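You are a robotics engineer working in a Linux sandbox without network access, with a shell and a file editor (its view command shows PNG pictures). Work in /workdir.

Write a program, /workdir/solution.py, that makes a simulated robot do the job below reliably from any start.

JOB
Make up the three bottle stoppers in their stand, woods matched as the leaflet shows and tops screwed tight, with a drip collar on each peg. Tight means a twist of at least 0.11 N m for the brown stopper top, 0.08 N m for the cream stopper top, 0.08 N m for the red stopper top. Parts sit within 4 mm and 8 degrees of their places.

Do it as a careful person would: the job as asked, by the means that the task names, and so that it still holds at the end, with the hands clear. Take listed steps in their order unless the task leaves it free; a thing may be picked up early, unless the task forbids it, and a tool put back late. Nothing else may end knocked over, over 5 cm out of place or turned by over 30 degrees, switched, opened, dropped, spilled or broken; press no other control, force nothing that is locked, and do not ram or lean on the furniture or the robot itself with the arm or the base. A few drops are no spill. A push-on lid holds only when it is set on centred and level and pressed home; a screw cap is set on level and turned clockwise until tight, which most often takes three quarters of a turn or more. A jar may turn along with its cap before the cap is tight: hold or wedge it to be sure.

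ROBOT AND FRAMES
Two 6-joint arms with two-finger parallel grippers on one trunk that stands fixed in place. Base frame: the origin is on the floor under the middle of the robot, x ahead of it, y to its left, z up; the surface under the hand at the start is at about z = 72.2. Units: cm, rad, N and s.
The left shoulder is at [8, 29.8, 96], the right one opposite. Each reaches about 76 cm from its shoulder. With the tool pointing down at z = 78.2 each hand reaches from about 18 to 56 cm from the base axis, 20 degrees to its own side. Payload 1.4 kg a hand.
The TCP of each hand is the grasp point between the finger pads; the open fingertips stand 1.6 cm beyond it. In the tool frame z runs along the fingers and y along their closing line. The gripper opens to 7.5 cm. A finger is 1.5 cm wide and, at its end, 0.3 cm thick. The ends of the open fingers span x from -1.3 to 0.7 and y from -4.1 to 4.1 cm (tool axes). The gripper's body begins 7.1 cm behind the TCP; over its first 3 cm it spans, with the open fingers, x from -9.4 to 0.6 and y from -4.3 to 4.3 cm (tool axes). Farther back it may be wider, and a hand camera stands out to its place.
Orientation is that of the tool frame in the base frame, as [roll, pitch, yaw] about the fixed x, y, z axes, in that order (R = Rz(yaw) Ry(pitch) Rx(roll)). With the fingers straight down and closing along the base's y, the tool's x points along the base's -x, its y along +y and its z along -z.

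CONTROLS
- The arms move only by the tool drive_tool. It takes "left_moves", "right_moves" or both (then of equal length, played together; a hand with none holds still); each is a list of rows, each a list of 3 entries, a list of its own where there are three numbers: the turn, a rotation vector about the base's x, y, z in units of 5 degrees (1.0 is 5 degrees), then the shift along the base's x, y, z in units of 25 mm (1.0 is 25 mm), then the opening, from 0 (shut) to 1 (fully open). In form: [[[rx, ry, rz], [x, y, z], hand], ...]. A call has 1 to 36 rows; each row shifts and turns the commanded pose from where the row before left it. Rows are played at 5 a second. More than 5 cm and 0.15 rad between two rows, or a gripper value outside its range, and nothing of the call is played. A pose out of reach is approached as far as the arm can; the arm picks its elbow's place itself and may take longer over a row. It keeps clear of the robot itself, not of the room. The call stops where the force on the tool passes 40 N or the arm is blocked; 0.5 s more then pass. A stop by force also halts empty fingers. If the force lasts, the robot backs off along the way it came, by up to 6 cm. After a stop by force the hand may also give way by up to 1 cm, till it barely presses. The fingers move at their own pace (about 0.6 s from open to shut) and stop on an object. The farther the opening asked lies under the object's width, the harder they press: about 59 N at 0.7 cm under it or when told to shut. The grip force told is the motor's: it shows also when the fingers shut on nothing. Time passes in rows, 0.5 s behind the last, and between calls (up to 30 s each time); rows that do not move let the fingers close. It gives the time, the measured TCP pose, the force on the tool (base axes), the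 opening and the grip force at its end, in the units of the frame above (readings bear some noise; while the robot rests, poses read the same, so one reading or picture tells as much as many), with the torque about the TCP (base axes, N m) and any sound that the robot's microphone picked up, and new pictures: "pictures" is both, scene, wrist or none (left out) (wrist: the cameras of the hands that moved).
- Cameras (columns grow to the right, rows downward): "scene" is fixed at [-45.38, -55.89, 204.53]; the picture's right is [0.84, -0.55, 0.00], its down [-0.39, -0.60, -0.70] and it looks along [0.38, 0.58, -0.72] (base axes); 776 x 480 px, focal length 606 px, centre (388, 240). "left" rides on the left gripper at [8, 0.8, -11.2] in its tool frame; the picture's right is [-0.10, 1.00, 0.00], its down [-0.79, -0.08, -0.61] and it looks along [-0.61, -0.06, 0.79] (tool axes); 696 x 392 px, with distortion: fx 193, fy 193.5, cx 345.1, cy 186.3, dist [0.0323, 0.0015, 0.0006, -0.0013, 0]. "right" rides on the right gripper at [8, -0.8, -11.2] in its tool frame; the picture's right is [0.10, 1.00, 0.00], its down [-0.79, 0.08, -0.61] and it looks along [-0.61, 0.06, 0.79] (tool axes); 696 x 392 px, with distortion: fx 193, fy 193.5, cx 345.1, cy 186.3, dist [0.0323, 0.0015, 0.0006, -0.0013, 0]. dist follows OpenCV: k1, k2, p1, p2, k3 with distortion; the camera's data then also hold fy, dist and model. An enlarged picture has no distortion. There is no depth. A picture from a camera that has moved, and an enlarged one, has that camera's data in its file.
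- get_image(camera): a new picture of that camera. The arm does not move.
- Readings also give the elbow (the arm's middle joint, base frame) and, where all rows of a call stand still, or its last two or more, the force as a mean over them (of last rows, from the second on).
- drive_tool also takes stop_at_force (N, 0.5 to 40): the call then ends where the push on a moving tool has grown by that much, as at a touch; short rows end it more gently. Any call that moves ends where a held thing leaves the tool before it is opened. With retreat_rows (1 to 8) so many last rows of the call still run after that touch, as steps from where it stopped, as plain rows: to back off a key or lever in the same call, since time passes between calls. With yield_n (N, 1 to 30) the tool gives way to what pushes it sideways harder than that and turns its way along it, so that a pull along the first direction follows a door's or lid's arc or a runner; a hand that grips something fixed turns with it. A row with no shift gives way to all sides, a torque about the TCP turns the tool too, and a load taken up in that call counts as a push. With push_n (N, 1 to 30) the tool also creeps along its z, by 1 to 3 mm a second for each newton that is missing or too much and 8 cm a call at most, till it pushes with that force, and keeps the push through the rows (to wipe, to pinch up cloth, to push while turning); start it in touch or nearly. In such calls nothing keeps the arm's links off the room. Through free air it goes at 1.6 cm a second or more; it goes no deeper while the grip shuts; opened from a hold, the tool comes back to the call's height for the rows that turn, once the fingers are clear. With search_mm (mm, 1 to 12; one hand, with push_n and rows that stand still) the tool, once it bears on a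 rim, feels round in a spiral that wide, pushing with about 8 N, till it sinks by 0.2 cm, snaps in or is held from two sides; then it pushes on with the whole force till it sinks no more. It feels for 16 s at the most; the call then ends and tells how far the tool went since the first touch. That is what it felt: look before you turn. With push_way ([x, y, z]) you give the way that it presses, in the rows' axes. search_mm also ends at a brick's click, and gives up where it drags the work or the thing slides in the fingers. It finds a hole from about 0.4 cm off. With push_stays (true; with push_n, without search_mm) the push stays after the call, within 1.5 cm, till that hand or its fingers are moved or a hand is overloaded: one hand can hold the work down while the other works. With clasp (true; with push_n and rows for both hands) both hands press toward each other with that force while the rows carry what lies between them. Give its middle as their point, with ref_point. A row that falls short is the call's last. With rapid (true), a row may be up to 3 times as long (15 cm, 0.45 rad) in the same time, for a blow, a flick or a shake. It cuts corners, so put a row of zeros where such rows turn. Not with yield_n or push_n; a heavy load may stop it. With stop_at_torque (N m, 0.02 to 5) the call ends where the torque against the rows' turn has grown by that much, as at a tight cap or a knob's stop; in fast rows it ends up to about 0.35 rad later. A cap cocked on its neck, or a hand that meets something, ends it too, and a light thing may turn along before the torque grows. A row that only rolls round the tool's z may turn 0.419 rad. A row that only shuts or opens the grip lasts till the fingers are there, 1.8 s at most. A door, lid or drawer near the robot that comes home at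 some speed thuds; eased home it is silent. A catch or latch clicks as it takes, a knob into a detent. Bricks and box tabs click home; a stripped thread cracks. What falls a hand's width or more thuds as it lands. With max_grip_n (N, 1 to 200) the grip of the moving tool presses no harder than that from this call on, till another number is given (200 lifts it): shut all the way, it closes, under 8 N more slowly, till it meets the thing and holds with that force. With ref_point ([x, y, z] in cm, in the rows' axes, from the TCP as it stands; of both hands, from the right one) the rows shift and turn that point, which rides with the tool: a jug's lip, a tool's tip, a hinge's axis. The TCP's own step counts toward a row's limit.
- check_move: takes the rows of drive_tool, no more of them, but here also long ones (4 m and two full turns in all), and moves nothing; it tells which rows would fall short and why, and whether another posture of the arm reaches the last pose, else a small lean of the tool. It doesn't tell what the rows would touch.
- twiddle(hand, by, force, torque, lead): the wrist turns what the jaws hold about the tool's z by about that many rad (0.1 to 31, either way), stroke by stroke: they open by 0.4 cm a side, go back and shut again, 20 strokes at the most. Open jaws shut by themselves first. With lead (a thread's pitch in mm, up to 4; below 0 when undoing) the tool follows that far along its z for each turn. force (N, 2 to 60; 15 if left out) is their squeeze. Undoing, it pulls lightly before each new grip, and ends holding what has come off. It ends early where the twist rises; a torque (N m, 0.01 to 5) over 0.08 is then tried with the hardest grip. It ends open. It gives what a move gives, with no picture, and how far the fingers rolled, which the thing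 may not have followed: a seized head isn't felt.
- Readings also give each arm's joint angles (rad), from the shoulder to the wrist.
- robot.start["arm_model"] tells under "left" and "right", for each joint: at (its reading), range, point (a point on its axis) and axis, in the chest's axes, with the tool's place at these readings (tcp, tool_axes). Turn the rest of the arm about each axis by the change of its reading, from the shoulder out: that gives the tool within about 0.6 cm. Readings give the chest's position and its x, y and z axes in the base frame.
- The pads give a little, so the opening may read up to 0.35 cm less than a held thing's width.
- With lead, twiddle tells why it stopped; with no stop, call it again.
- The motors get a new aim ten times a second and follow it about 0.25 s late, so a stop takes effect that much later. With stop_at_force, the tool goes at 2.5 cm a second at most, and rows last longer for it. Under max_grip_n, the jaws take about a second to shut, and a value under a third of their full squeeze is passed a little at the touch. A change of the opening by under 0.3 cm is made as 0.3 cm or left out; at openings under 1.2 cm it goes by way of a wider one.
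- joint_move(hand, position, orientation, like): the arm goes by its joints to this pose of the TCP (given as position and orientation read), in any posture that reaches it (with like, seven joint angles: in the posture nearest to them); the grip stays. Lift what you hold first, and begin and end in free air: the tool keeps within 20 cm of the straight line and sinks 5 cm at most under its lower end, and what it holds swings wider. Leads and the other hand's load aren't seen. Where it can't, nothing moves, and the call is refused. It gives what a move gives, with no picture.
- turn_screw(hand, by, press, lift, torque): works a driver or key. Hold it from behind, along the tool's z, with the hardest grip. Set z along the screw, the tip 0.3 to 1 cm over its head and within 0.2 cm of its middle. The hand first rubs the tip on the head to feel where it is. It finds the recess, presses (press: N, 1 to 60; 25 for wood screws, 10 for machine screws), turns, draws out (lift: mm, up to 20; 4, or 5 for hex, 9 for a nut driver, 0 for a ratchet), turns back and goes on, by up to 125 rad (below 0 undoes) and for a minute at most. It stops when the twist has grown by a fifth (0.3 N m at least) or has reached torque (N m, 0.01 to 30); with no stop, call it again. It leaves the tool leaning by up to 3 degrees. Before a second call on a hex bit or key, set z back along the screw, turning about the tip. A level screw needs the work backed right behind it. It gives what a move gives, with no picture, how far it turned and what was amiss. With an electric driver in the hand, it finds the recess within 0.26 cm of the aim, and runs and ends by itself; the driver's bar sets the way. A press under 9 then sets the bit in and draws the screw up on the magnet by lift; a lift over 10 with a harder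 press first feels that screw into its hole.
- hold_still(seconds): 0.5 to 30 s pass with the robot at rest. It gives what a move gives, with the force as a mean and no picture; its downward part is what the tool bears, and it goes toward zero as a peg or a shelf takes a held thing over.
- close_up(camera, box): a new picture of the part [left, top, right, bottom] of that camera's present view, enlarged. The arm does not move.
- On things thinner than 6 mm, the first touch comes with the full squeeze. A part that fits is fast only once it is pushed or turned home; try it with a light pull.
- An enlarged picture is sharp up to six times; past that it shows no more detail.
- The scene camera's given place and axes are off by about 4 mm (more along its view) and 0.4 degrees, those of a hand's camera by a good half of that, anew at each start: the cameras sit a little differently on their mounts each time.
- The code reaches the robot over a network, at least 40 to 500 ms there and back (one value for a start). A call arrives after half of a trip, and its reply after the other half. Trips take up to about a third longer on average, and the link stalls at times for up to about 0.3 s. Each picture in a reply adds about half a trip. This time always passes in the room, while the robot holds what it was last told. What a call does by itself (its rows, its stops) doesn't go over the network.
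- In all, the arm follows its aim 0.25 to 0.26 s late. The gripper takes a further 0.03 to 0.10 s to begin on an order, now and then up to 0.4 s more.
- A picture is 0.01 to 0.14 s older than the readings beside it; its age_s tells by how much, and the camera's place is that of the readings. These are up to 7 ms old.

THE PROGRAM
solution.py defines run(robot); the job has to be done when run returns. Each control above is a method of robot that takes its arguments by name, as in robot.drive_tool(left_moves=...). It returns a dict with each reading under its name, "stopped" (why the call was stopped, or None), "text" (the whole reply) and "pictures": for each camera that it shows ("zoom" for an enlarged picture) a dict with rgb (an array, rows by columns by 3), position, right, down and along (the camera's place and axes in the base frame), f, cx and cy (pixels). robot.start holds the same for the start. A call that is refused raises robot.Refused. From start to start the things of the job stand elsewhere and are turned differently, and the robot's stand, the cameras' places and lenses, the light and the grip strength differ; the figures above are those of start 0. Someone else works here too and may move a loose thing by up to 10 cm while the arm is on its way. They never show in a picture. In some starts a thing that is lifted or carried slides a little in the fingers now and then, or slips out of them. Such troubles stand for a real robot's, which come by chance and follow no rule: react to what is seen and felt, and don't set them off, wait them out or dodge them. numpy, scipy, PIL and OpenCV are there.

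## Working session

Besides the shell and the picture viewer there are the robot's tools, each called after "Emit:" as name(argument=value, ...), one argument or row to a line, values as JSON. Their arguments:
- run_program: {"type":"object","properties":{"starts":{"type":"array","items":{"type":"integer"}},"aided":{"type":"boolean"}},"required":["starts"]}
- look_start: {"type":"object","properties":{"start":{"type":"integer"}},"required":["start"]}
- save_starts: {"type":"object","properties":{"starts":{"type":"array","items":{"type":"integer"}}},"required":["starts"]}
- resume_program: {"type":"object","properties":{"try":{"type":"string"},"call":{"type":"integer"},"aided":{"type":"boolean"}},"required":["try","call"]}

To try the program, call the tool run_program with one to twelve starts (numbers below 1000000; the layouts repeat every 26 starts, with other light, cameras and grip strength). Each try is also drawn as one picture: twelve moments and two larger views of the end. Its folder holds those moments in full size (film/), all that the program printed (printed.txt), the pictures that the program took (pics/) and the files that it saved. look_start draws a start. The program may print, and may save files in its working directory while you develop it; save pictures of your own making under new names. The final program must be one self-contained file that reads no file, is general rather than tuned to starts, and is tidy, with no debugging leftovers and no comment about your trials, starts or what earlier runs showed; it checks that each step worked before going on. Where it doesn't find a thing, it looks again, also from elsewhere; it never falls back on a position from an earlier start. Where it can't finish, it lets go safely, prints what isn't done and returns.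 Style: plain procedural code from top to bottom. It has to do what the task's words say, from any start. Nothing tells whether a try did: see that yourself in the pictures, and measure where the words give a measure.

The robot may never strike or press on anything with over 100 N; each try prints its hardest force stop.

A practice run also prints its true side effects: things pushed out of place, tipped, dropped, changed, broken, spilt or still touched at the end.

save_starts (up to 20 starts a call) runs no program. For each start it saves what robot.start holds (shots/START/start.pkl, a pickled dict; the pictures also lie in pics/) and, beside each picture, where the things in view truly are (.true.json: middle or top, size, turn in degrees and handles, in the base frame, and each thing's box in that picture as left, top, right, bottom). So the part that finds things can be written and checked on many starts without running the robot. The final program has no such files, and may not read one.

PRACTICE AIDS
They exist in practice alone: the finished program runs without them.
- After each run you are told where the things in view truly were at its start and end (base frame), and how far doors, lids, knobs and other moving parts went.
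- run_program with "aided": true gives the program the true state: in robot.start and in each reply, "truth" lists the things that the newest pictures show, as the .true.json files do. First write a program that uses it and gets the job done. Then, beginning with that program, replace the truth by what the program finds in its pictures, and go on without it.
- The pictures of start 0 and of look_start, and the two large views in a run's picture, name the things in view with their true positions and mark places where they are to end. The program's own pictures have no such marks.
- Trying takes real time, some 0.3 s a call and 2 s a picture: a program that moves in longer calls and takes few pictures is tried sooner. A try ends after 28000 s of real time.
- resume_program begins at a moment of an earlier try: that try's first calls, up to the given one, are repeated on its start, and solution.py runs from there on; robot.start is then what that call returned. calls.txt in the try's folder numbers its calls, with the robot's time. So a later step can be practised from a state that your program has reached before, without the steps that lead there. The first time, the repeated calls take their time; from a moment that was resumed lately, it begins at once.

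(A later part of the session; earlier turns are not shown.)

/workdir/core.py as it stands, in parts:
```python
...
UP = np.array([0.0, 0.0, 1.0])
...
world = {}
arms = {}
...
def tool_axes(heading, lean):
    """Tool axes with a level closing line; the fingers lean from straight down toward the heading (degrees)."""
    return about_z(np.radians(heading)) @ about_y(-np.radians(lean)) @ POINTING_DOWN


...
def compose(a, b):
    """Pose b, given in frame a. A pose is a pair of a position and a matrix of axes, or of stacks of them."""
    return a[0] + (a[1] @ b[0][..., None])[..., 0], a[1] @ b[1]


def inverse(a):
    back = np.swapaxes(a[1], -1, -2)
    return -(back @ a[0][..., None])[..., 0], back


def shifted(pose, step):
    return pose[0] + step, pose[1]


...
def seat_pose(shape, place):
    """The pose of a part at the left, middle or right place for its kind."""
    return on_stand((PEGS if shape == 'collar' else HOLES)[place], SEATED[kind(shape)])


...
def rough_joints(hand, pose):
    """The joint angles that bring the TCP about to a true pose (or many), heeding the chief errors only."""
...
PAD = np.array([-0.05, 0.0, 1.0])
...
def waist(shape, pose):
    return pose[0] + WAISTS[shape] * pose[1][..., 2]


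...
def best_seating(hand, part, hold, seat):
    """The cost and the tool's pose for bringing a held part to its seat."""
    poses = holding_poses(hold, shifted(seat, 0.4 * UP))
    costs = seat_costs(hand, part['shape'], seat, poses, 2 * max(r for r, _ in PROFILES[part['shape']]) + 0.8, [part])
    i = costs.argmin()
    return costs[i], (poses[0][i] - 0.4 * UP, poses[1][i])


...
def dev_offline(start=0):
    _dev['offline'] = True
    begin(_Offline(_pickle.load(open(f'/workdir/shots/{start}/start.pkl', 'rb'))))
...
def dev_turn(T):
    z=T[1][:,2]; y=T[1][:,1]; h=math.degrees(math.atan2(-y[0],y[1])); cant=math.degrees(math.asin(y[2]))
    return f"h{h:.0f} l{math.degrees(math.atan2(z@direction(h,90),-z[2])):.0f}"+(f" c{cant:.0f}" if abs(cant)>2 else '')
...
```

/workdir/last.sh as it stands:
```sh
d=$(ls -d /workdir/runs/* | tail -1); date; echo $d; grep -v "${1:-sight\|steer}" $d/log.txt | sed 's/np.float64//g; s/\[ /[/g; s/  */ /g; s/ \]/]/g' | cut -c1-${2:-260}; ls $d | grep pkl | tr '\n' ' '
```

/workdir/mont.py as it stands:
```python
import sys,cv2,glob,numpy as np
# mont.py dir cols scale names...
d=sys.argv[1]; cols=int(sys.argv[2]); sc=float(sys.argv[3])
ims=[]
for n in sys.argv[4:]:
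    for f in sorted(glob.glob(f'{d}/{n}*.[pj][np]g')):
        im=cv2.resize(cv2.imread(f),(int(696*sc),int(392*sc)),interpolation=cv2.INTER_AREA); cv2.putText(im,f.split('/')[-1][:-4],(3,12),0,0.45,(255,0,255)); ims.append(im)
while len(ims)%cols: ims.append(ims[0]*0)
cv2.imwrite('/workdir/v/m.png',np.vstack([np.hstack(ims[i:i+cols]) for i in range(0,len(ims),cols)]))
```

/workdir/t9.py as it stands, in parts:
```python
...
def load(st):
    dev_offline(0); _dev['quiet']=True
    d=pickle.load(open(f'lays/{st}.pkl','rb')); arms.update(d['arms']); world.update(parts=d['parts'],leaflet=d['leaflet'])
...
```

```bash
cd /workdir && sh last.sh 'sight\|steer\|  stand\|  entry\|   at\|option\|  home\|hold \|found' 200
```

```text
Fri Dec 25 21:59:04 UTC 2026
/workdir/runs/027_start13
[17 24s] mount left [-0.11 0.2 0.02] [-0. -0.03 0. 0.03] [-0.07 0.22 -0.12]
[34 48s] mount right [0.07 0.32 -0.07] [-0.02 0.23 0.02 -0.24] [0.02 0.21 -0.16]
[34 48s] leaflet [26.69 4.13 0.21] 28.86 11
[82 109s] STEP 0 right steel cone
[82 109s] PLAN steel cone left 0.33 h16 l25 opening 3.91 stations 0
[85 121s] confirm steel cone [(0.53)] 130 moved [-0.02 0.13 -0.07] err [0.07 0.11 -0.02] tilt 0.8/0
[89 126s] gripped 2.4 of 2.41 waist [-0.69 0.06 0.79]
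[92 128s] seating 2.68 h-65 l27 detour 20.0
[102 137s] peck 0 from [-0.13 0.07 0.59]
[112 147s] SEATED? steel cone right 0.5 76 [0.05 -0.05 0.06] 0.48 err [0. 0.1 0.05] tilt 0.0/0
[112 147s] STEP 0 middle steel cone
[112 147s] PLAN steel cone left 0.37 h26 l30 opening 3.98 stations 0
[115 152s] confirm steel cone [(0.51)] 134 moved [-0.04 -0.06 -0.05] err [0.02 -0.08 0.04] tilt 0.9/0
[119 158s] gripped 2.4 of 2.48 waist [-0.21 0.11 0.96]
[122 159s] seating 0.62 h26 l32 detour 20.0
[132 168s] peck 0 from [-0.05 0.05 0.75]
[142 177s] SEATED? steel cone middle 0.52 76 [0.03 0.04 -0.02] 0.85 err [0. 0. 0.05] tilt 0.0/0
[142 177s] STEP 0 left steel cone
[142 177s] PLAN steel cone left 1.13 h87 l15 opening 3.98 stations 0
[145 181s] confirm steel cone [(0.41)] 124 moved [-0.08 0.18 -0.09] err [0.05 0.17 -0.02] tilt 0.3/0
[149 186s] gripped 2.35 of 2.48 waist [0.02 -0.03 1.1]
[152 188s] seating 0.08 h-73 l17 detour 20.7
[162 198s] peck 0 from [-0.2 -0.05 0.41]
[169 204s] SEATED? steel cone left 0.47 72 [0.13 0.02 0.02] 0.93 err [0. -0. 0.05] tilt 0.0/0
[169 204s] STEP 1 right brown ring
[169 204s] PLAN brown ring left 0.48 h-33 l30 opening 4.66 stations 0
[172 209s] confirm brown ring [(0.69)] 62 moved [-0.05 0.03 -0.07] err [0.02 0.01 0.04] tilt 0.3/0
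[176 214s] gripped 3.0 of 3.16 waist [-0.03 -0.09 1.18]
[179 216s] seating 0.25 h-33 l30 detour 20.0
[189 225s] peck 0 from [-0.2 0.02 0.46]
[197 232s] peck 1 from [-0.1 -0.04 0.64]
[208 241s] peck 2 from [-0.02 -0.01 0.57]
[214 246s] SEATED? brown ring right 0.56 62 [0.03 -0.11 0.08] 1.49 err [0. 0.1 0.] tilt 0.0/0
[214 246s] STEP 1 middle red ring
[214 246s] PLAN red ring left 0.35 h94 l20 opening 4.67 stations 0
[217 253s] confirm red ring [(0.83)] 52 moved [-0.12 0.09 0.03] err [0.01 0.05 0.06] tilt 0.2/0
[221 258s] gripped 3.0 of 3.17 waist [-0.03 0.09 1.15]
[224 259s] seating 0.15 h-36 l20 detour 20.09
[234 269s] peck 0 from [0.04 -0.04 0.96]
[242 277s] peck 1 from [-0.14 -0.01 0.68]
[248 283s] SEATED? red ring middle 0.73 62 [0.01 -0.05 0.14] 1.49 err [0. 0.1 0.] tilt 0.0/0
[248 283s] STEP 1 left cream ring
[248 283s] PLAN cream ring left 0.26 h57 l15 opening 4.66 stations 0
[251 287s] confirm cream ring [(0.74)] 64 moved [-0.1 0.09 -0.12] err [-0.03 -0.01 0.15] tilt 0.4/0
[255 292s] gripped 3.08 of 3.16 waist [-0.07 -0.02 1.01]
[258 294s] seating 0.24 h-23 l14 detour 20.0
[268 302s] peck 0 from [-0.25 0.04 0.6]
[275 308s] SEATED? cream ring left 0.81 62 [0.07 -0.07 0.18] 1.22 err [-0.1 0.2 0.] tilt 0.0/0
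[275 308s] STEP 2 left brown top
[275 308s] PLAN brown top right 1.11 h58 l-10 c10 opening 5.03 stations 0
[279 321s] confirm brown top [(0.69), (0.11)] 52 moved [-0. 0.13 0.05] err [-0.04 0.15 -0.07] tilt 77.0/78
[283 326s] gripped 3.38 of 3.53 waist [-0.15 0.14 0.96]
[286 328s] seating 0.92 h49 l67 detour 20.0
[297 339s] peck 0 from [-0.02 0.04 0.81]
[305 347s] peck 1 from [0.14 -0.01 0.94]
[317 357s] peck 2 from [0.17 -0.06 1.13]
[325 365s] peck 3 from [-0.03 -0.07 1.08]
[336 374s] peck 4 from [0.23 -0.06 0.54]
[344 382s] peck 5 from [-0.07 0.11 0.73]
[355 391s] peck 6 from [-0.09 -0.11 0.53]
[358 397s] stroke 70 [-0.07 0.01 -0.82]
[362 400s] LIFTED? [0.56 0.75 0.14 0.2] err [0.14 0.03 0.04] tilt 1.1/1
[362 400s] meeting [32. 10. 110. -40. 60.] 0.69 0.77
[364 407s] MEET right h-55 l-58 c17 0.51
[369 412s] seen 0.49 212 [-0. 0.42 0.01 -0.02 -0.02 -0.] err [0.09 0.08 0.25] tilt 118.1/119
[372 414s] seen 0.48 416 [-0. 0.11 -0.01 0. 0.01 -0.01] err [0.06 0.18 0.23] tilt 118.4/119
[376 424s] twist 0 0.03 [0.03 -0.03] w 2.35 3.35 [-0.12 -0.05 0.07]
[380 436s] twist 1 -0.01 [-0.03 -0.] w 2.38 3.32 [-0.15 -0.02 0.01]
[384 447s] twist 2 -0.01 [-0.08 -0.05] w 2.38 3.32 [-0.21 -0.09 0.07]
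[388 458s] twist 3 0.01 [-0.04 -0.06] w 2.35 3.32 [-0.24 -0.08 0.09]
[392 469s] twist 4 -0.01 [-0.08 -0.05] w 2.4 3.32 [-0.27 -0.15 0.12]
[396 481s] twist 5 0.22 [0.18 -0.26] w 2.35 3.32 [-0.27 -0.02 0.17]
[400 487s] twist 6 0.22 [0.19 -0.26] w 2.38 3.32 [-0.26 0.05 0.09]
[407 496s] TIGHT? [(0.45030165956413565), (0.6155965151572032)]
[417 506s] peck 0 from [-0.25 0.07 0.62]
[424 513s] SEATED? tight brown stopper left 0.65 100 [0.15 0.08 -0.11] 0.18 err [0.1 0.2 0.05] tilt 0.0/0
[424 513s] STEP 2 middle cream top
[424 513s] PLAN cream top left 3.21 h-14 l55 opening 4.9 stations 350
[428 530s] confirm cream top [(0.64), (0.32)] 55 moved [0.1 -0.01 0.04] err [0.04 0.02 -0.] tilt 91.6/90
[432 535s] gripped 3.21 of 3.4 waist [0.06 0.26 1.02]
[435 536s] seating inf h-180 l-36 detour 3.21
[435 536s] PUT DOWN cream top h-150 l-36 [-11. 5. 2.45]
[443 548s] confirm cream top [(0.81)] 32 moved [-0.17 -0.14 -0.06] err [-0.07 -0.14 -0.01] tilt 0.0/0
[443 548s] PLAN cream top left 0.21 h31 l30 opening 4.9 stations 0
[446 555s] confirm cream top [(0.75)] 59 moved [0.13 0.24 -0.04] err [0.07 0.1 -0.05] tilt 0.0/0
[450 560s] gripped 3.21 of 3.4 waist [-0.08 0.02 1.06]
[453 562s] seating 0.23 h10 l32 detour 20.0
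[463 569s] peck 0 from [-0.16 -0.04 0.52]
[466 576s] stroke 85 [0.02 0.08 -0.84]
[470 579s] LIFTED? [0.6 0.83 0.12 0.06] err [0.18 0.22 -0.06] tilt 1.4/1
[470 579s] meeting [32. -6. 110. -80. 90.] 0.55 0.62
[472 585s] MEET left h72 l-65 c-49 0.4
[477 590s] seen 0.24 214 [-0.28 1.51 0.78 -0.04 0.01 -0.01] err [0.09 1.67 0.43] tilt 84.7/84
[480 592s] seen 0.37 434 [-0.34 1.75 1.29 -0.09 0.02 -0.03] err [0.08 1.92 0.7] tilt 88.1/84
[486 606s] TROUBLE the fingers did not close on the cone
[498 616s] peck 0 from [-0.15 -0.08 0.68]
[505 622s] SEATED? loose cream stopper middle 0.67 119 [-0.02 -0.22 -0.13] 0.44 err [0.1 0.2 0.05] tilt 0.0/0
[505 622s] STEP 2 right red top
[505 622s] PLAN red top right 0.2 h34 l30 opening 4.89 stations 0
[509 632s] confirm red top [(0.7)] 62 moved [-0.01 0.16 -0.14] err [0. 0.25 -0.07] tilt 0.3/0
[513 637s] gripped 3.21 of 3.39 waist [-0.01 0.11 1.05]
[516 638s] seating 0.19 h54 l29 detour 20.0
[526 646s] peck 0 from [-0.13 0.01 0.33]
[529 652s] stroke 75 [0.12 0.04 -0.99]
[533 655s] LIFTED? [0.74 0.83 0.24 0.11] err [0.22 0.07 -0.19] tilt 0.3/1
[533 655s] meeting [44. -2. 110. -70. 90.] 0.53 0.59
[535 661s] MEET right h-74 l-66 c34 0.43
[540 666s] seen 0.5 214 [-0.04 0.58 -0.23 0. 0. -0.] err [-0. 0.32 -0.25] tilt 90.2/90
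[543 668s] seen 0.46 420 [0.02 -0.06 0.01 0. 0. -0.] err [0.02 0.25 -0.24] tilt 90.3/90
[547 678s] twist 0 0.05 [0. -0.1] w 2.38 3.21 [-0.22 0.16 0.02]
[551 690s] twist 1 0.03 [-0. -0.06] w 2.4 3.21 [-0.24 0.22 -0.04]
[555 701s] twist 2 0.05 [0.04 -0.07] w 2.38 3.21 [-0.33 0.17 -0.01]
[559 712s] twist 3 0.0 [-0.01 -0.02] w 2.38 3.21 [-0.4 0.16 -0.03]
[563 724s] twist 4 0.07 [0.01 -0.12] w 2.38 3.21 [-0.29 0.15 -0.08]
[567 735s] twist 5 0.05 [0.03 -0.07] w 2.38 3.21 [-0.28 0.31 -0.12]
[571 746s] twist 6 0.36 [0.33 -0.38] w 2.4 3.21 [-0.12 0.18 -0.13]
[575 753s] twist 7 0.32 [0.32 -0.33] w 2.4 3.21 [-0.13 0.2 -0.14]
[582 763s] TIGHT? [(0.541876579728136), (0.628276590303876)]
[593 772s] peck 0 from [-0.32 0.05 -0.21]
[600 779s] SEATED? tight red stopper right 0.56 130 [0.15 0.15 -0.05] 1.02 err [0.1 0.1 0.05] tilt 0.0/0
[600 779s] STEP 2 middle loose cream stopper
[600 779s] PLAN loose cream stopper left 0.25 h-0 l25 opening 4.9 stations 0
[604 788s] confirm loose cream stopper [(0.69)] 119 moved [0.01 -0.03 -0.12] err [0.12 0.17 -0.07] tilt 0.3/0
[608 794s] gripped 3.21 of 3.4 waist [-0.19 0.08 1.07]
[611 796s] seating 0.15 h0 l26 detour 20.39
[611 796s] meeting [32. -2. 110. -80. 90.] 0.53 0.6
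[613 801s] MEET left h73 l-66 c-39 0.4
[618 806s] seen 0.43 218 [-0.47 -0.52 -0.11 0.01 0. -0.02] err [-0.08 -0.28 -0.39] tilt 81.1/84
[621 808s] seen 0.53 426 [-0.02 -0.03 0.29 -0.05 0.01 -0.] err [-0.09 -0.29 -0.3] tilt 84.1/84
[625 819s] twist 0 0.04 [0.05 -0.04] w 2.35 3.19 [0.08 -0.03 0.03]
[629 830s] twist 1 0.0 [0.05 0.04] w 2.38 3.19 [0.07 -0.11 -0.04]
[633 842s] twist 2 0.01 [0.02 0.] w 2.38 3.19 [0.01 -0.15 -0.04]
[637 853s] twist 3 0.02 [0.05 0.01] w 2.38 3.19 [0.05 -0.14 -0.08]
[641 864s] twist 4 0.0 [0.03 0.03] w 2.4 3.16 [0.04 -0.13 -0.1]
[645 876s] twist 5 0.01 [0.06 0.04] w 2.35 3.16 [0.04 0.01 -0.16]
[649 887s] call drive_tool {} STOPPED stopped in row 22 (right hand): the held thing left the tool; the commanded pose is now the measured one
[652 894s] TROUBLE the right arm was stopped: stopped in row 22 (right hand): the held thing left the tool; the commanded pose is now the measured one
[654 894s] TROUBLE there is no place to put the loose cream stopper down
[656 894s] TROUBLE there is no place to put the loose cream stopper down
[658 894s] TROUBLE there is no place to put the loose cream stopper down
[660 894s] TROUBLE there is no place to put the loose cream stopper down
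[662 894s] TROUBLE there is no place to put the loose cream stopper down
[664 894s] TROUBLE there is no place to put the loose cream stopper down
[666 894s] TROUBLE there is no place to put the loose cream stopper down
[668 894s] TROUBLE there is no place to put the loose cream stopper down
[670 894s] TROUBLE there is no place to put the loose cream stopper down
[672 894s] TROUBLE there is no place to put the loose cream stopper down
[674 894s] TROUBLE there is no place to put the loose cream stopper down
[676 894s] TROUBLE there is no place to put the loose cream stopper down
[678 894s] TROUBLE there is no place to put the loose cream stopper down
[680 894s] TROUBLE there is no place to put the loose cream stopper down
[682 894s] TROUBLE there is no place to put the loose cream stopper down
[684 894s] TROUBLE there is no place to put the loose cream stopper down
[686 894s] TROUBLE there is no place to put the loose cream stopper down
[688 894s] TROUBLE there is no place to put the loose cream stopper down
[690 894s] TROUBLE there is no place to put the loose cream stopper down
[692 894s] TROUBLE there is no place to put the loose cream stopper down
[694 894s] TROUBLE there is no place to put the loose cream stopper down
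[696 894s] TROUBLE there is no place to put the loose cream stopper down
[698 894s] TROUBLE there is no place to put the loose cream stopper down
s0082_found.pkl s0112_steel_cone.pkl s0142_steel_cone.pkl s0169_steel_cone.pkl s0214_brown_ring.pkl s0248_red_ring.pkl s0275_cream_ring.pkl s0424_brown_top.pkl s0505_found.pkl s0600_red_top.pkl 
```

```bash
cd /workdir && sed -n '/^\[470 /,/^\[498 /p;/^\[611 /,/^\[656 /p' runs/027_start13/log.txt | sed 's/np.float64//g; s/\[ /[/g; s/  */ /g; s/ \]/]/g' | cut -c1-220 | grep -v twist; python mont.py runs/027_start13 3 0.62 z0474 z0477 z0480 z0488 z0615 z0618 z0621 z0654 z0407
```

```text
[470 579s] LIFTED? [0.6 0.83 0.12 0.06] err [0.18 0.22 -0.06] tilt 1.4/1
[470 579s] meeting [32. -6. 110. -80. 90.] 0.55 0.62
[472 585s] MEET left h72 l-65 c-49 0.4
[473 585s] sight left True 0.3 154 0.77 [0.02 -0.03 -0.09 0.16 -0.12 -0.14] 1.17
[474 585s] hold loose cream stopper 0.45 185 slid [-0.09 0.14 -0.06] [-0.1 -4.64 0.07] err [0.3 0.16 -0.21] tilt 82.6/84 ray [0.34 -0.82 -0.46]
[476 590s] sight right False 0.35 0 0.0 [0. 0. 0. 0. 0. 0.] 0.0
[477 590s] seen 0.24 214 [-0.28 1.51 0.78 -0.04 0.01 -0.01] err [0.09 1.67 0.43] tilt 84.7/84
[479 592s] sight right False 0.34 7 0.24 [-0.04 -0.02 0.02 -0.05 0.12 0.01] 0.25
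[480 592s] seen 0.37 434 [-0.34 1.75 1.29 -0.09 0.02 -0.03] err [0.08 1.92 0.7] tilt 88.1/84
[486 606s] TROUBLE the fingers did not close on the cone
[487 606s] sight left True 0.29 149 0.78 [0.02 0. -0.03 0.1 -0.07 -0.08] 0.33
[488 606s] hold loose cream stopper 0.45 183 slid [-0.08 -0.05 0.] [0.36 -0.63 -0.18] err [0.43 0.23 -0.25] tilt 83.0/85 ray [0.34 -0.82 -0.46]
[490 611s] sight left True 0.27 153 0.63 [0.01 0.1 0.02 0.12 0.07 0.12] 1.14
[491 611s] hold loose cream stopper 0.46 183 slid [0.01 -0.13 0.17] [-0.26 5.69 0.15] err [0.13 -0.18 -0.11] tilt 7.0/5 ray [0.4 -0.4 -0.82]
[491 611s] stand 0.9 80 [0.01 -0.28 -0.07 0.02 0.05 0.24]
[492 611s] entry 0.7 30 [0.02 0.08 0.06] nominal [0.03 -0.2 -0.01]
[494 613s] sight left True 0.27 146 0.63 [-0.05 0.01 0.02 0.16 0.07 -0.04] 0.59
[495 613s] hold loose cream stopper 0.45 183 slid [0.06 -0.02 0.07] [-0.11 0.22 0.06] err [0.26 0.06 -0.08] tilt 0.5/2 ray [0.47 -0.45 -0.75]
[495 613s] stand 0.92 72 [0.08 -0.08 -0.05 -0.02 0.06 0.43]
[496 613s] entry 0.66 33 [0.01 0.06 0.07] nominal [0.09 -0.01 0.02]
[497 615s] steer 0.9 [-0.05 0.15 0.05] -> [0.12 -0. 0.17]
[498 616s] steer 0.5 [0.12 -0. -0.23] -> [0.07 0.05 -0.18]
[611 796s] hold loose cream stopper 0.58 185 slid [-0.02 0.11 0.1] [-0.06 0.89 0.02] err [0.12 0.03 -0.06] tilt 2.2/1 ray [0.58 -0.03 -0.81]
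[611 796s] seating 0.15 h0 l26 detour 20.39
[611 796s] meeting [32. -2. 110. -80. 90.] 0.53 0.6
[613 801s] MEET left h73 l-66 c-39 0.4
[614 801s] sight left True 0.29 108 0.71 [-0. -0.03 -0.05 0.01 0.02 -0.12] 0.38
[615 801s] hold loose cream stopper 0.45 179 slid [-0. 0.03 -0.24] [-0.44 -4.1 0.23] err [0.31 0.26 -0.32] tilt 81.7/84 ray [0.23 -0.82 -0.52]
[617 806s] sight right False 0.33 0 0.0 [0. 0. 0. 0. 0. 0.] 0.0
[618 806s] seen 0.43 218 [-0.47 -0.52 -0.11 0.01 0. -0.02] err [-0.08 -0.28 -0.39] tilt 81.1/84
[620 808s] sight right False 0.32 0 0.0 [0. 0. 0. 0. 0. 0.] 0.0
[621 808s] seen 0.53 426 [-0.02 -0.03 0.29 -0.05 0.01 -0.] err [-0.09 -0.29 -0.3] tilt 84.1/84
[649 887s] call drive_tool {} STOPPED stopped in row 22 (right hand): the held thing left the tool; the commanded pose is now the measured one
[652 894s] TROUBLE the right arm was stopped: stopped in row 22 (right hand): the held thing left the tool; the commanded pose is now the measured one
[653 894s] sight left True 0.29 111 0.72 [-0. -0. -0.03 0.09 -0.01 0.04] 0.18
[654 894s] hold loose cream stopper 0.41 173 slid [-0.25 0.01 0.12] [-0.1 -2.98 0.08] err [0.27 -0.18 -0.52] tilt 78.9/83 ray [0.23 -0.8 -0.55]
[654 894s] TROUBLE there is no place to put the loose cream stopper down
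[655 894s] sight left True 0.29 109 0.7 [0. -0.01 -0.03 0.08 -0.01 0.03] 0.14
[656 894s] hold loose cream stopper 0.4 173 slid [-0.02 0.01 -0.02] [-0.04 -0.51 0.02] err [0.29 -0.15 -0.56] tilt 78.5/83 ray [0.23 -0.8 -0.55]
```

View /workdir/v/m.png

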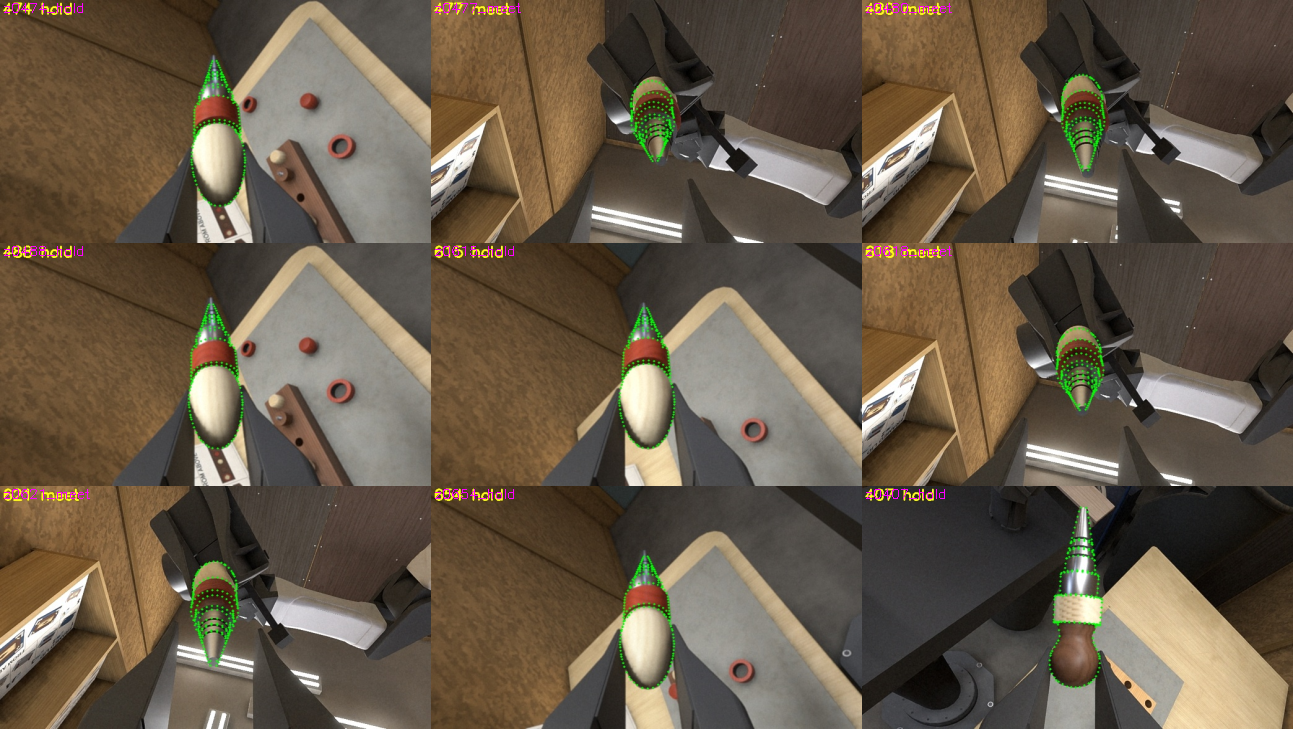

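```bash
cd /workdir && sed -n '/^\[286 /,/^\[358 /p' runs/027_start13/log.txt | sed 's/np.float64//g; s/\[ /[/g; s/  */ /g; s/ \]/]/g' | cut -c1-200 | grep -v "sight\|  stand\| stand"; sed -n '/^\[179 /,/^\[243 /p' runs/027_start13/log.txt | sed 's/np.float64//g; s/\[ /[/g; s/  */ /g; s/ \]/]/g' | cut -c1-200 | grep  " at \|peck\|entry\|hold"
```

```text
[286 328s] hold brown top 0.62 69 slid [-0.01 0.08 -0.02] [-0.03 0.13 0.09] err [-0. 0.18 0.01] tilt 77.3/78 ray [-0.06 0.3 -0.95]
[286 328s] seating 0.92 h49 l67 detour 20.0
[289 334s] hold brown top 0.72 69 slid [-0.06 0.04 0.03] [-0.04 -0.43 0.06] err [0.11 0.3 -0.01] tilt 0.2/2 ray [0.63 0.78 0.]
[290 334s] entry 0.6 14 [-0.02 0.03 0.01] nominal [0.13 0. 0.02]
[293 335s] hold brown top 0.71 69 slid [-0. -0.02 -0.01] [-0.02 -0.02 0.05] err [0.25 0.17 -0.01] tilt 0.1/2 ray [0.63 0.78 -0.]
[294 335s] entry 0.48 21 [-0.11 0.07 -0.02] nominal [0.07 -0.32 0.]
[295 337s] steer 0.9 [-0.07 -0.36 -0.19] -> [-0.12 -0.2 -0.11]
[296 338s] steer 0.5 [-0.12 -0.2 -0.51] -> [-0.14 0. -0.29]
[297 339s] peck 0 from [-0.02 0.04 0.81]
[298 340s] at [0.66 -0.08 -0.04]
[299 341s] at [0.57 -0.04 -0.03]
[300 342s] at [0.35 -0.04 -0.01]
[301 343s] at [-0.02 0.04 -0.01]
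[304 346s] steer 0.9 [0.31 0.22 -0.01] -> [-0.16 -0.15 -0.76]
[305 347s] steer 0.5 [-0.16 -0.15 -1.16] -> [-0.2 -0.16 -0.44]
[305 347s] peck 1 from [0.14 -0.01 0.94]
[306 348s] at [0.75 -0.15 -0.09]
[307 349s] at [0.77 -0.15 -0.02]
[308 350s] at [0.53 -0.1 -0.03]
[309 351s] at [0.2 -0.01 -0.06]
[313 353s] hold brown top 0.7 69 slid [0.03 0.08 -0.02] [-0.06 -0.07 0.13] err [0.14 0.27 0.] tilt 0.8/2 ray [0.62 0.78 -0.01]
[314 353s] entry 0.55 20 [-0.13 0.08 -0.05] nominal [-0.05 -0.19 0.05]
[315 355s] steer 0.9 [0.14 0.24 -0.06] -> [-0.04 -0.03 -0.42]
[316 356s] steer 0.5 [-0.04 -0.03 -0.82] -> [-0.22 -0.07 -0.81]
[317 357s] peck 2 from [0.17 -0.06 1.13]
[318 358s] at [0.9 -0.21 -0.13]
[319 359s] at [0.9 -0.19 -0.09]
[320 360s] at [0.75 -0.22 0.01]
[321 361s] at [0.43 -0.11 -0.11]
[324 364s] steer 0.9 [-0.22 -0.11 -0.22] -> [-0.21 -0.13 -0.33]
[325 365s] steer 0.5 [-0.21 -0.13 -0.73] -> [-0.22 -0.09 -0.58]
[325 365s] peck 3 from [-0.03 -0.07 1.08]
[326 366s] at [0.45 -0.22 -0.14]
[327 367s] at [0.45 -0.14 -0.09]
[328 368s] at [0.19 0.02 -0.06]
[329 369s] at [-0.02 -0.02 -0.12]
[333 371s] hold brown top 0.72 69 slid [-0.05 -0.1 0.03] [0.04 0.07 -0.08] err [0.18 0.23 0.02] tilt 0.6/2 ray [0.63 0.78 -0.]
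[334 371s] entry 0.61 14 [-0.09 0.09 0.] nominal [0.06 -0.12 0.06]
[335 373s] steer 0.9 [0.32 0.45 -0.86] -> [-0.11 0.03 -0.56]
[336 374s] steer 0.5 [-0.11 0.03 -0.96] -> [-0.1 -0.01 -0.04]
[336 374s] peck 4 from [0.23 -0.06 0.54]
[337 375s] at [0.92 -0.18 -0.04]
[338 376s] at [0.87 -0.19 -0.04]
[339 377s] at [0.6 -0.14 -0.06]
[340 378s] at [0.24 0.03 -0.05]
[343 381s] steer 0.9 [-0.41 0.15 -0.15] -> [-0.1 0.07 0.16]
[344 382s] steer 0.5 [-0.1 0.07 -0.24] -> [-0.03 -0.01 -0.23]
[344 382s] peck 5 from [-0.07 0.11 0.73]
[345 384s] at [0.34 0.04 -0.07]
[346 384s] at [0.35 0.15 -0.06]
[347 385s] at [0.11 0.06 -0.04]
[348 386s] at [-0.06 0.2 -0.02]
[352 388s] hold brown top 0.63 52 slid [0.06 0.01 -0.03] [-0.05 0.12 0.14] err [0.17 0.31 0.06] tilt 0.6/2 ray [0.62 0.78 -0.01]
[353 388s] entry 0.59 15 [-0.09 0.08 0.01] nominal [0.03 0.06 0.05]
[354 390s] steer 0.9 [0.19 -0.12 -0.91] -> [-0.16 -0.09 -0.78]
[355 391s] steer 0.5 [-0.16 -0.09 -1.18] -> [-0. -0.02 -0.03]
[355 391s] peck 6 from [-0.09 -0.11 0.53]
[356 392s] at [0.26 -0.26 -0.86]
[358 397s] stroke 70 [-0.07 0.01 -0.82]
[179 216s] hold brown ring 0.73 62 slid [0.05 -0.01 0.06] [0.47 0.6 -0.26] err [0.09 -0.06 0.05] tilt 0.4/0 ray [0.68 -0.53 -0.51]
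[182 220s] hold brown ring 0.7 62 slid [-0.1 -0.02 0.14] [0.07 -0.17 -0.04] err [0.12 -0.08 -0.05] tilt 0.2/0 ray [0.68 -0.52 -0.51]
[183 220s] entry 0.48 64 [0.1 -0.03 0.05] nominal [0.16 -0.06 -0.04]
[186 222s] hold brown ring 0.73 62 slid [-0.02 -0. -0.04] [0.25 -0.08 -0.14] err [0.24 0.06 -0.04] tilt 0.4/0 ray [0.68 -0.52 -0.51]
[187 222s] entry 0.46 64 [0.12 0.01 0.05] nominal [0.25 0.06 -0.04]
[189 225s] peck 0 from [-0.2 0.02 0.46]
[190 226s] at [0.23 0.05 0.11]
[191 227s] at [0.07 0.07 0.01]
[192 228s] at [0.07 0.01 0.04]
[193 228s] at [0.04 -0.05 0.04]
[197 232s] peck 1 from [-0.1 -0.04 0.64]
[198 234s] at [0.5 -0.12 0.07]
[199 234s] at [0.34 -0.02 0.09]
[200 235s] at [0.17 0.06 0.08]
[201 236s] at [0.12 -0.1 0.05]
[205 238s] hold brown ring 0.7 62 slid [0. -0.01 -0.] [0.03 0.08 -0.02] err [0.11 0. -0.01] tilt 0.6/0 ray [0.68 -0.53 -0.51]
[206 238s] entry 0.49 64 [0.12 -0.03 0.07] nominal [0.15 -0.07 -0.02]
[208 241s] peck 2 from [-0.02 -0.01 0.57]
[209 243s] at [0. -0.13 -0.9]
[224 259s] hold red ring 0.74 62 slid [-0.02 0.01 0.04] [-0.06 0.69 0.02] err [0.01 0.15 -0.08] tilt 0.6/0 ray [0. 0.77 -0.64]
[227 265s] hold red ring 0.71 62 slid [-0. -0.02 -0.02] [0.56 -0.02 -0.21] err [0.08 -0.03 0.] tilt 0.6/0 ray [0.59 -0.5 -0.64]
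[228 265s] entry 0.59 68 [0.08 -0.04 0.01] nominal [0.13 -0.02 -0.03]
[231 266s] hold red ring 0.67 62 slid [0.01 -0.01 -0.02] [0.25 -0.17 -0.1] err [0.05 -0.13 -0.06] tilt 0.6/1 ray [0.6 -0.5 -0.63]
[232 266s] entry 0.58 68 [0.07 -0.04 0.03] nominal [0.07 -0.06 -0.02]
[234 269s] peck 0 from [0.04 -0.04 0.96]
[235 271s] at [0.18 -0.08 -0.02]
[236 272s] at [0.19 -0.01 0.03]
[237 272s] at [0.17 -0.11 0.08]
[238 273s] at [0.17 0.08 0.04]
[242 277s] peck 1 from [-0.14 -0.01 0.68]
[243 279s] at [-0. -0.1 -0.7]
```

```bash
cd /workdir && export OMP_NUM_THREADS=1 && cat > t11.py <<'EOF'
from core import *
from core import _dev
import pickle
dev_offline(0)
d=pickle.load(open('runs/027_start13/s0600_red_top.pkl','rb')); arms.update(d['arms']); world.update(d['world'])
part=[p for p in world['parts'] if p['shape']=='loose cream stopper'][0]
seat=seat_pose('stopper','middle')
for lean in range(10,50,4):
    T=(waist(part['shape'],seat)-tool_axes(0,lean)@PAD, tool_axes(0,lean))
    hold=compose(inverse(T),seat)
    c,tool=best_seating('left',part,hold,seat)
    print(lean,round(c,2),dev_turn(tool),rough_joints('left',shifted(T,6*UP)))
EOF
python t11.py
```

```text
10 inf h-0 l10 [0.47  nan  nan  nan 1.61 0.53]
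14 inf h-0 l14 [0.48  nan  nan  nan 1.65 0.54]
18 inf h-0 l18 [0.49  nan  nan  nan 1.68 0.54]
22 0.13 h-30 l22 [0.5  1.03 0.61 1.18 1.72 0.54]
26 0.15 h-0 l26 [0.52 0.91 0.86 1.   1.75 0.54]
30 0.2 h-0 l30 [0.53 0.82 1.03 0.85 1.79 0.54]
34 0.26 h-0 l34 [0.54 0.75 1.18 0.71 1.83 0.53]
38 0.32 h-0 l38 [0.55 0.69 1.3  0.58 1.87 0.52]
42 0.39 h-0 l42 [0.57 0.64 1.42 0.45 1.9  0.51]
46 0.46 h-0 l46 [0.58 0.6  1.52 0.33 1.94 0.5 ]
```

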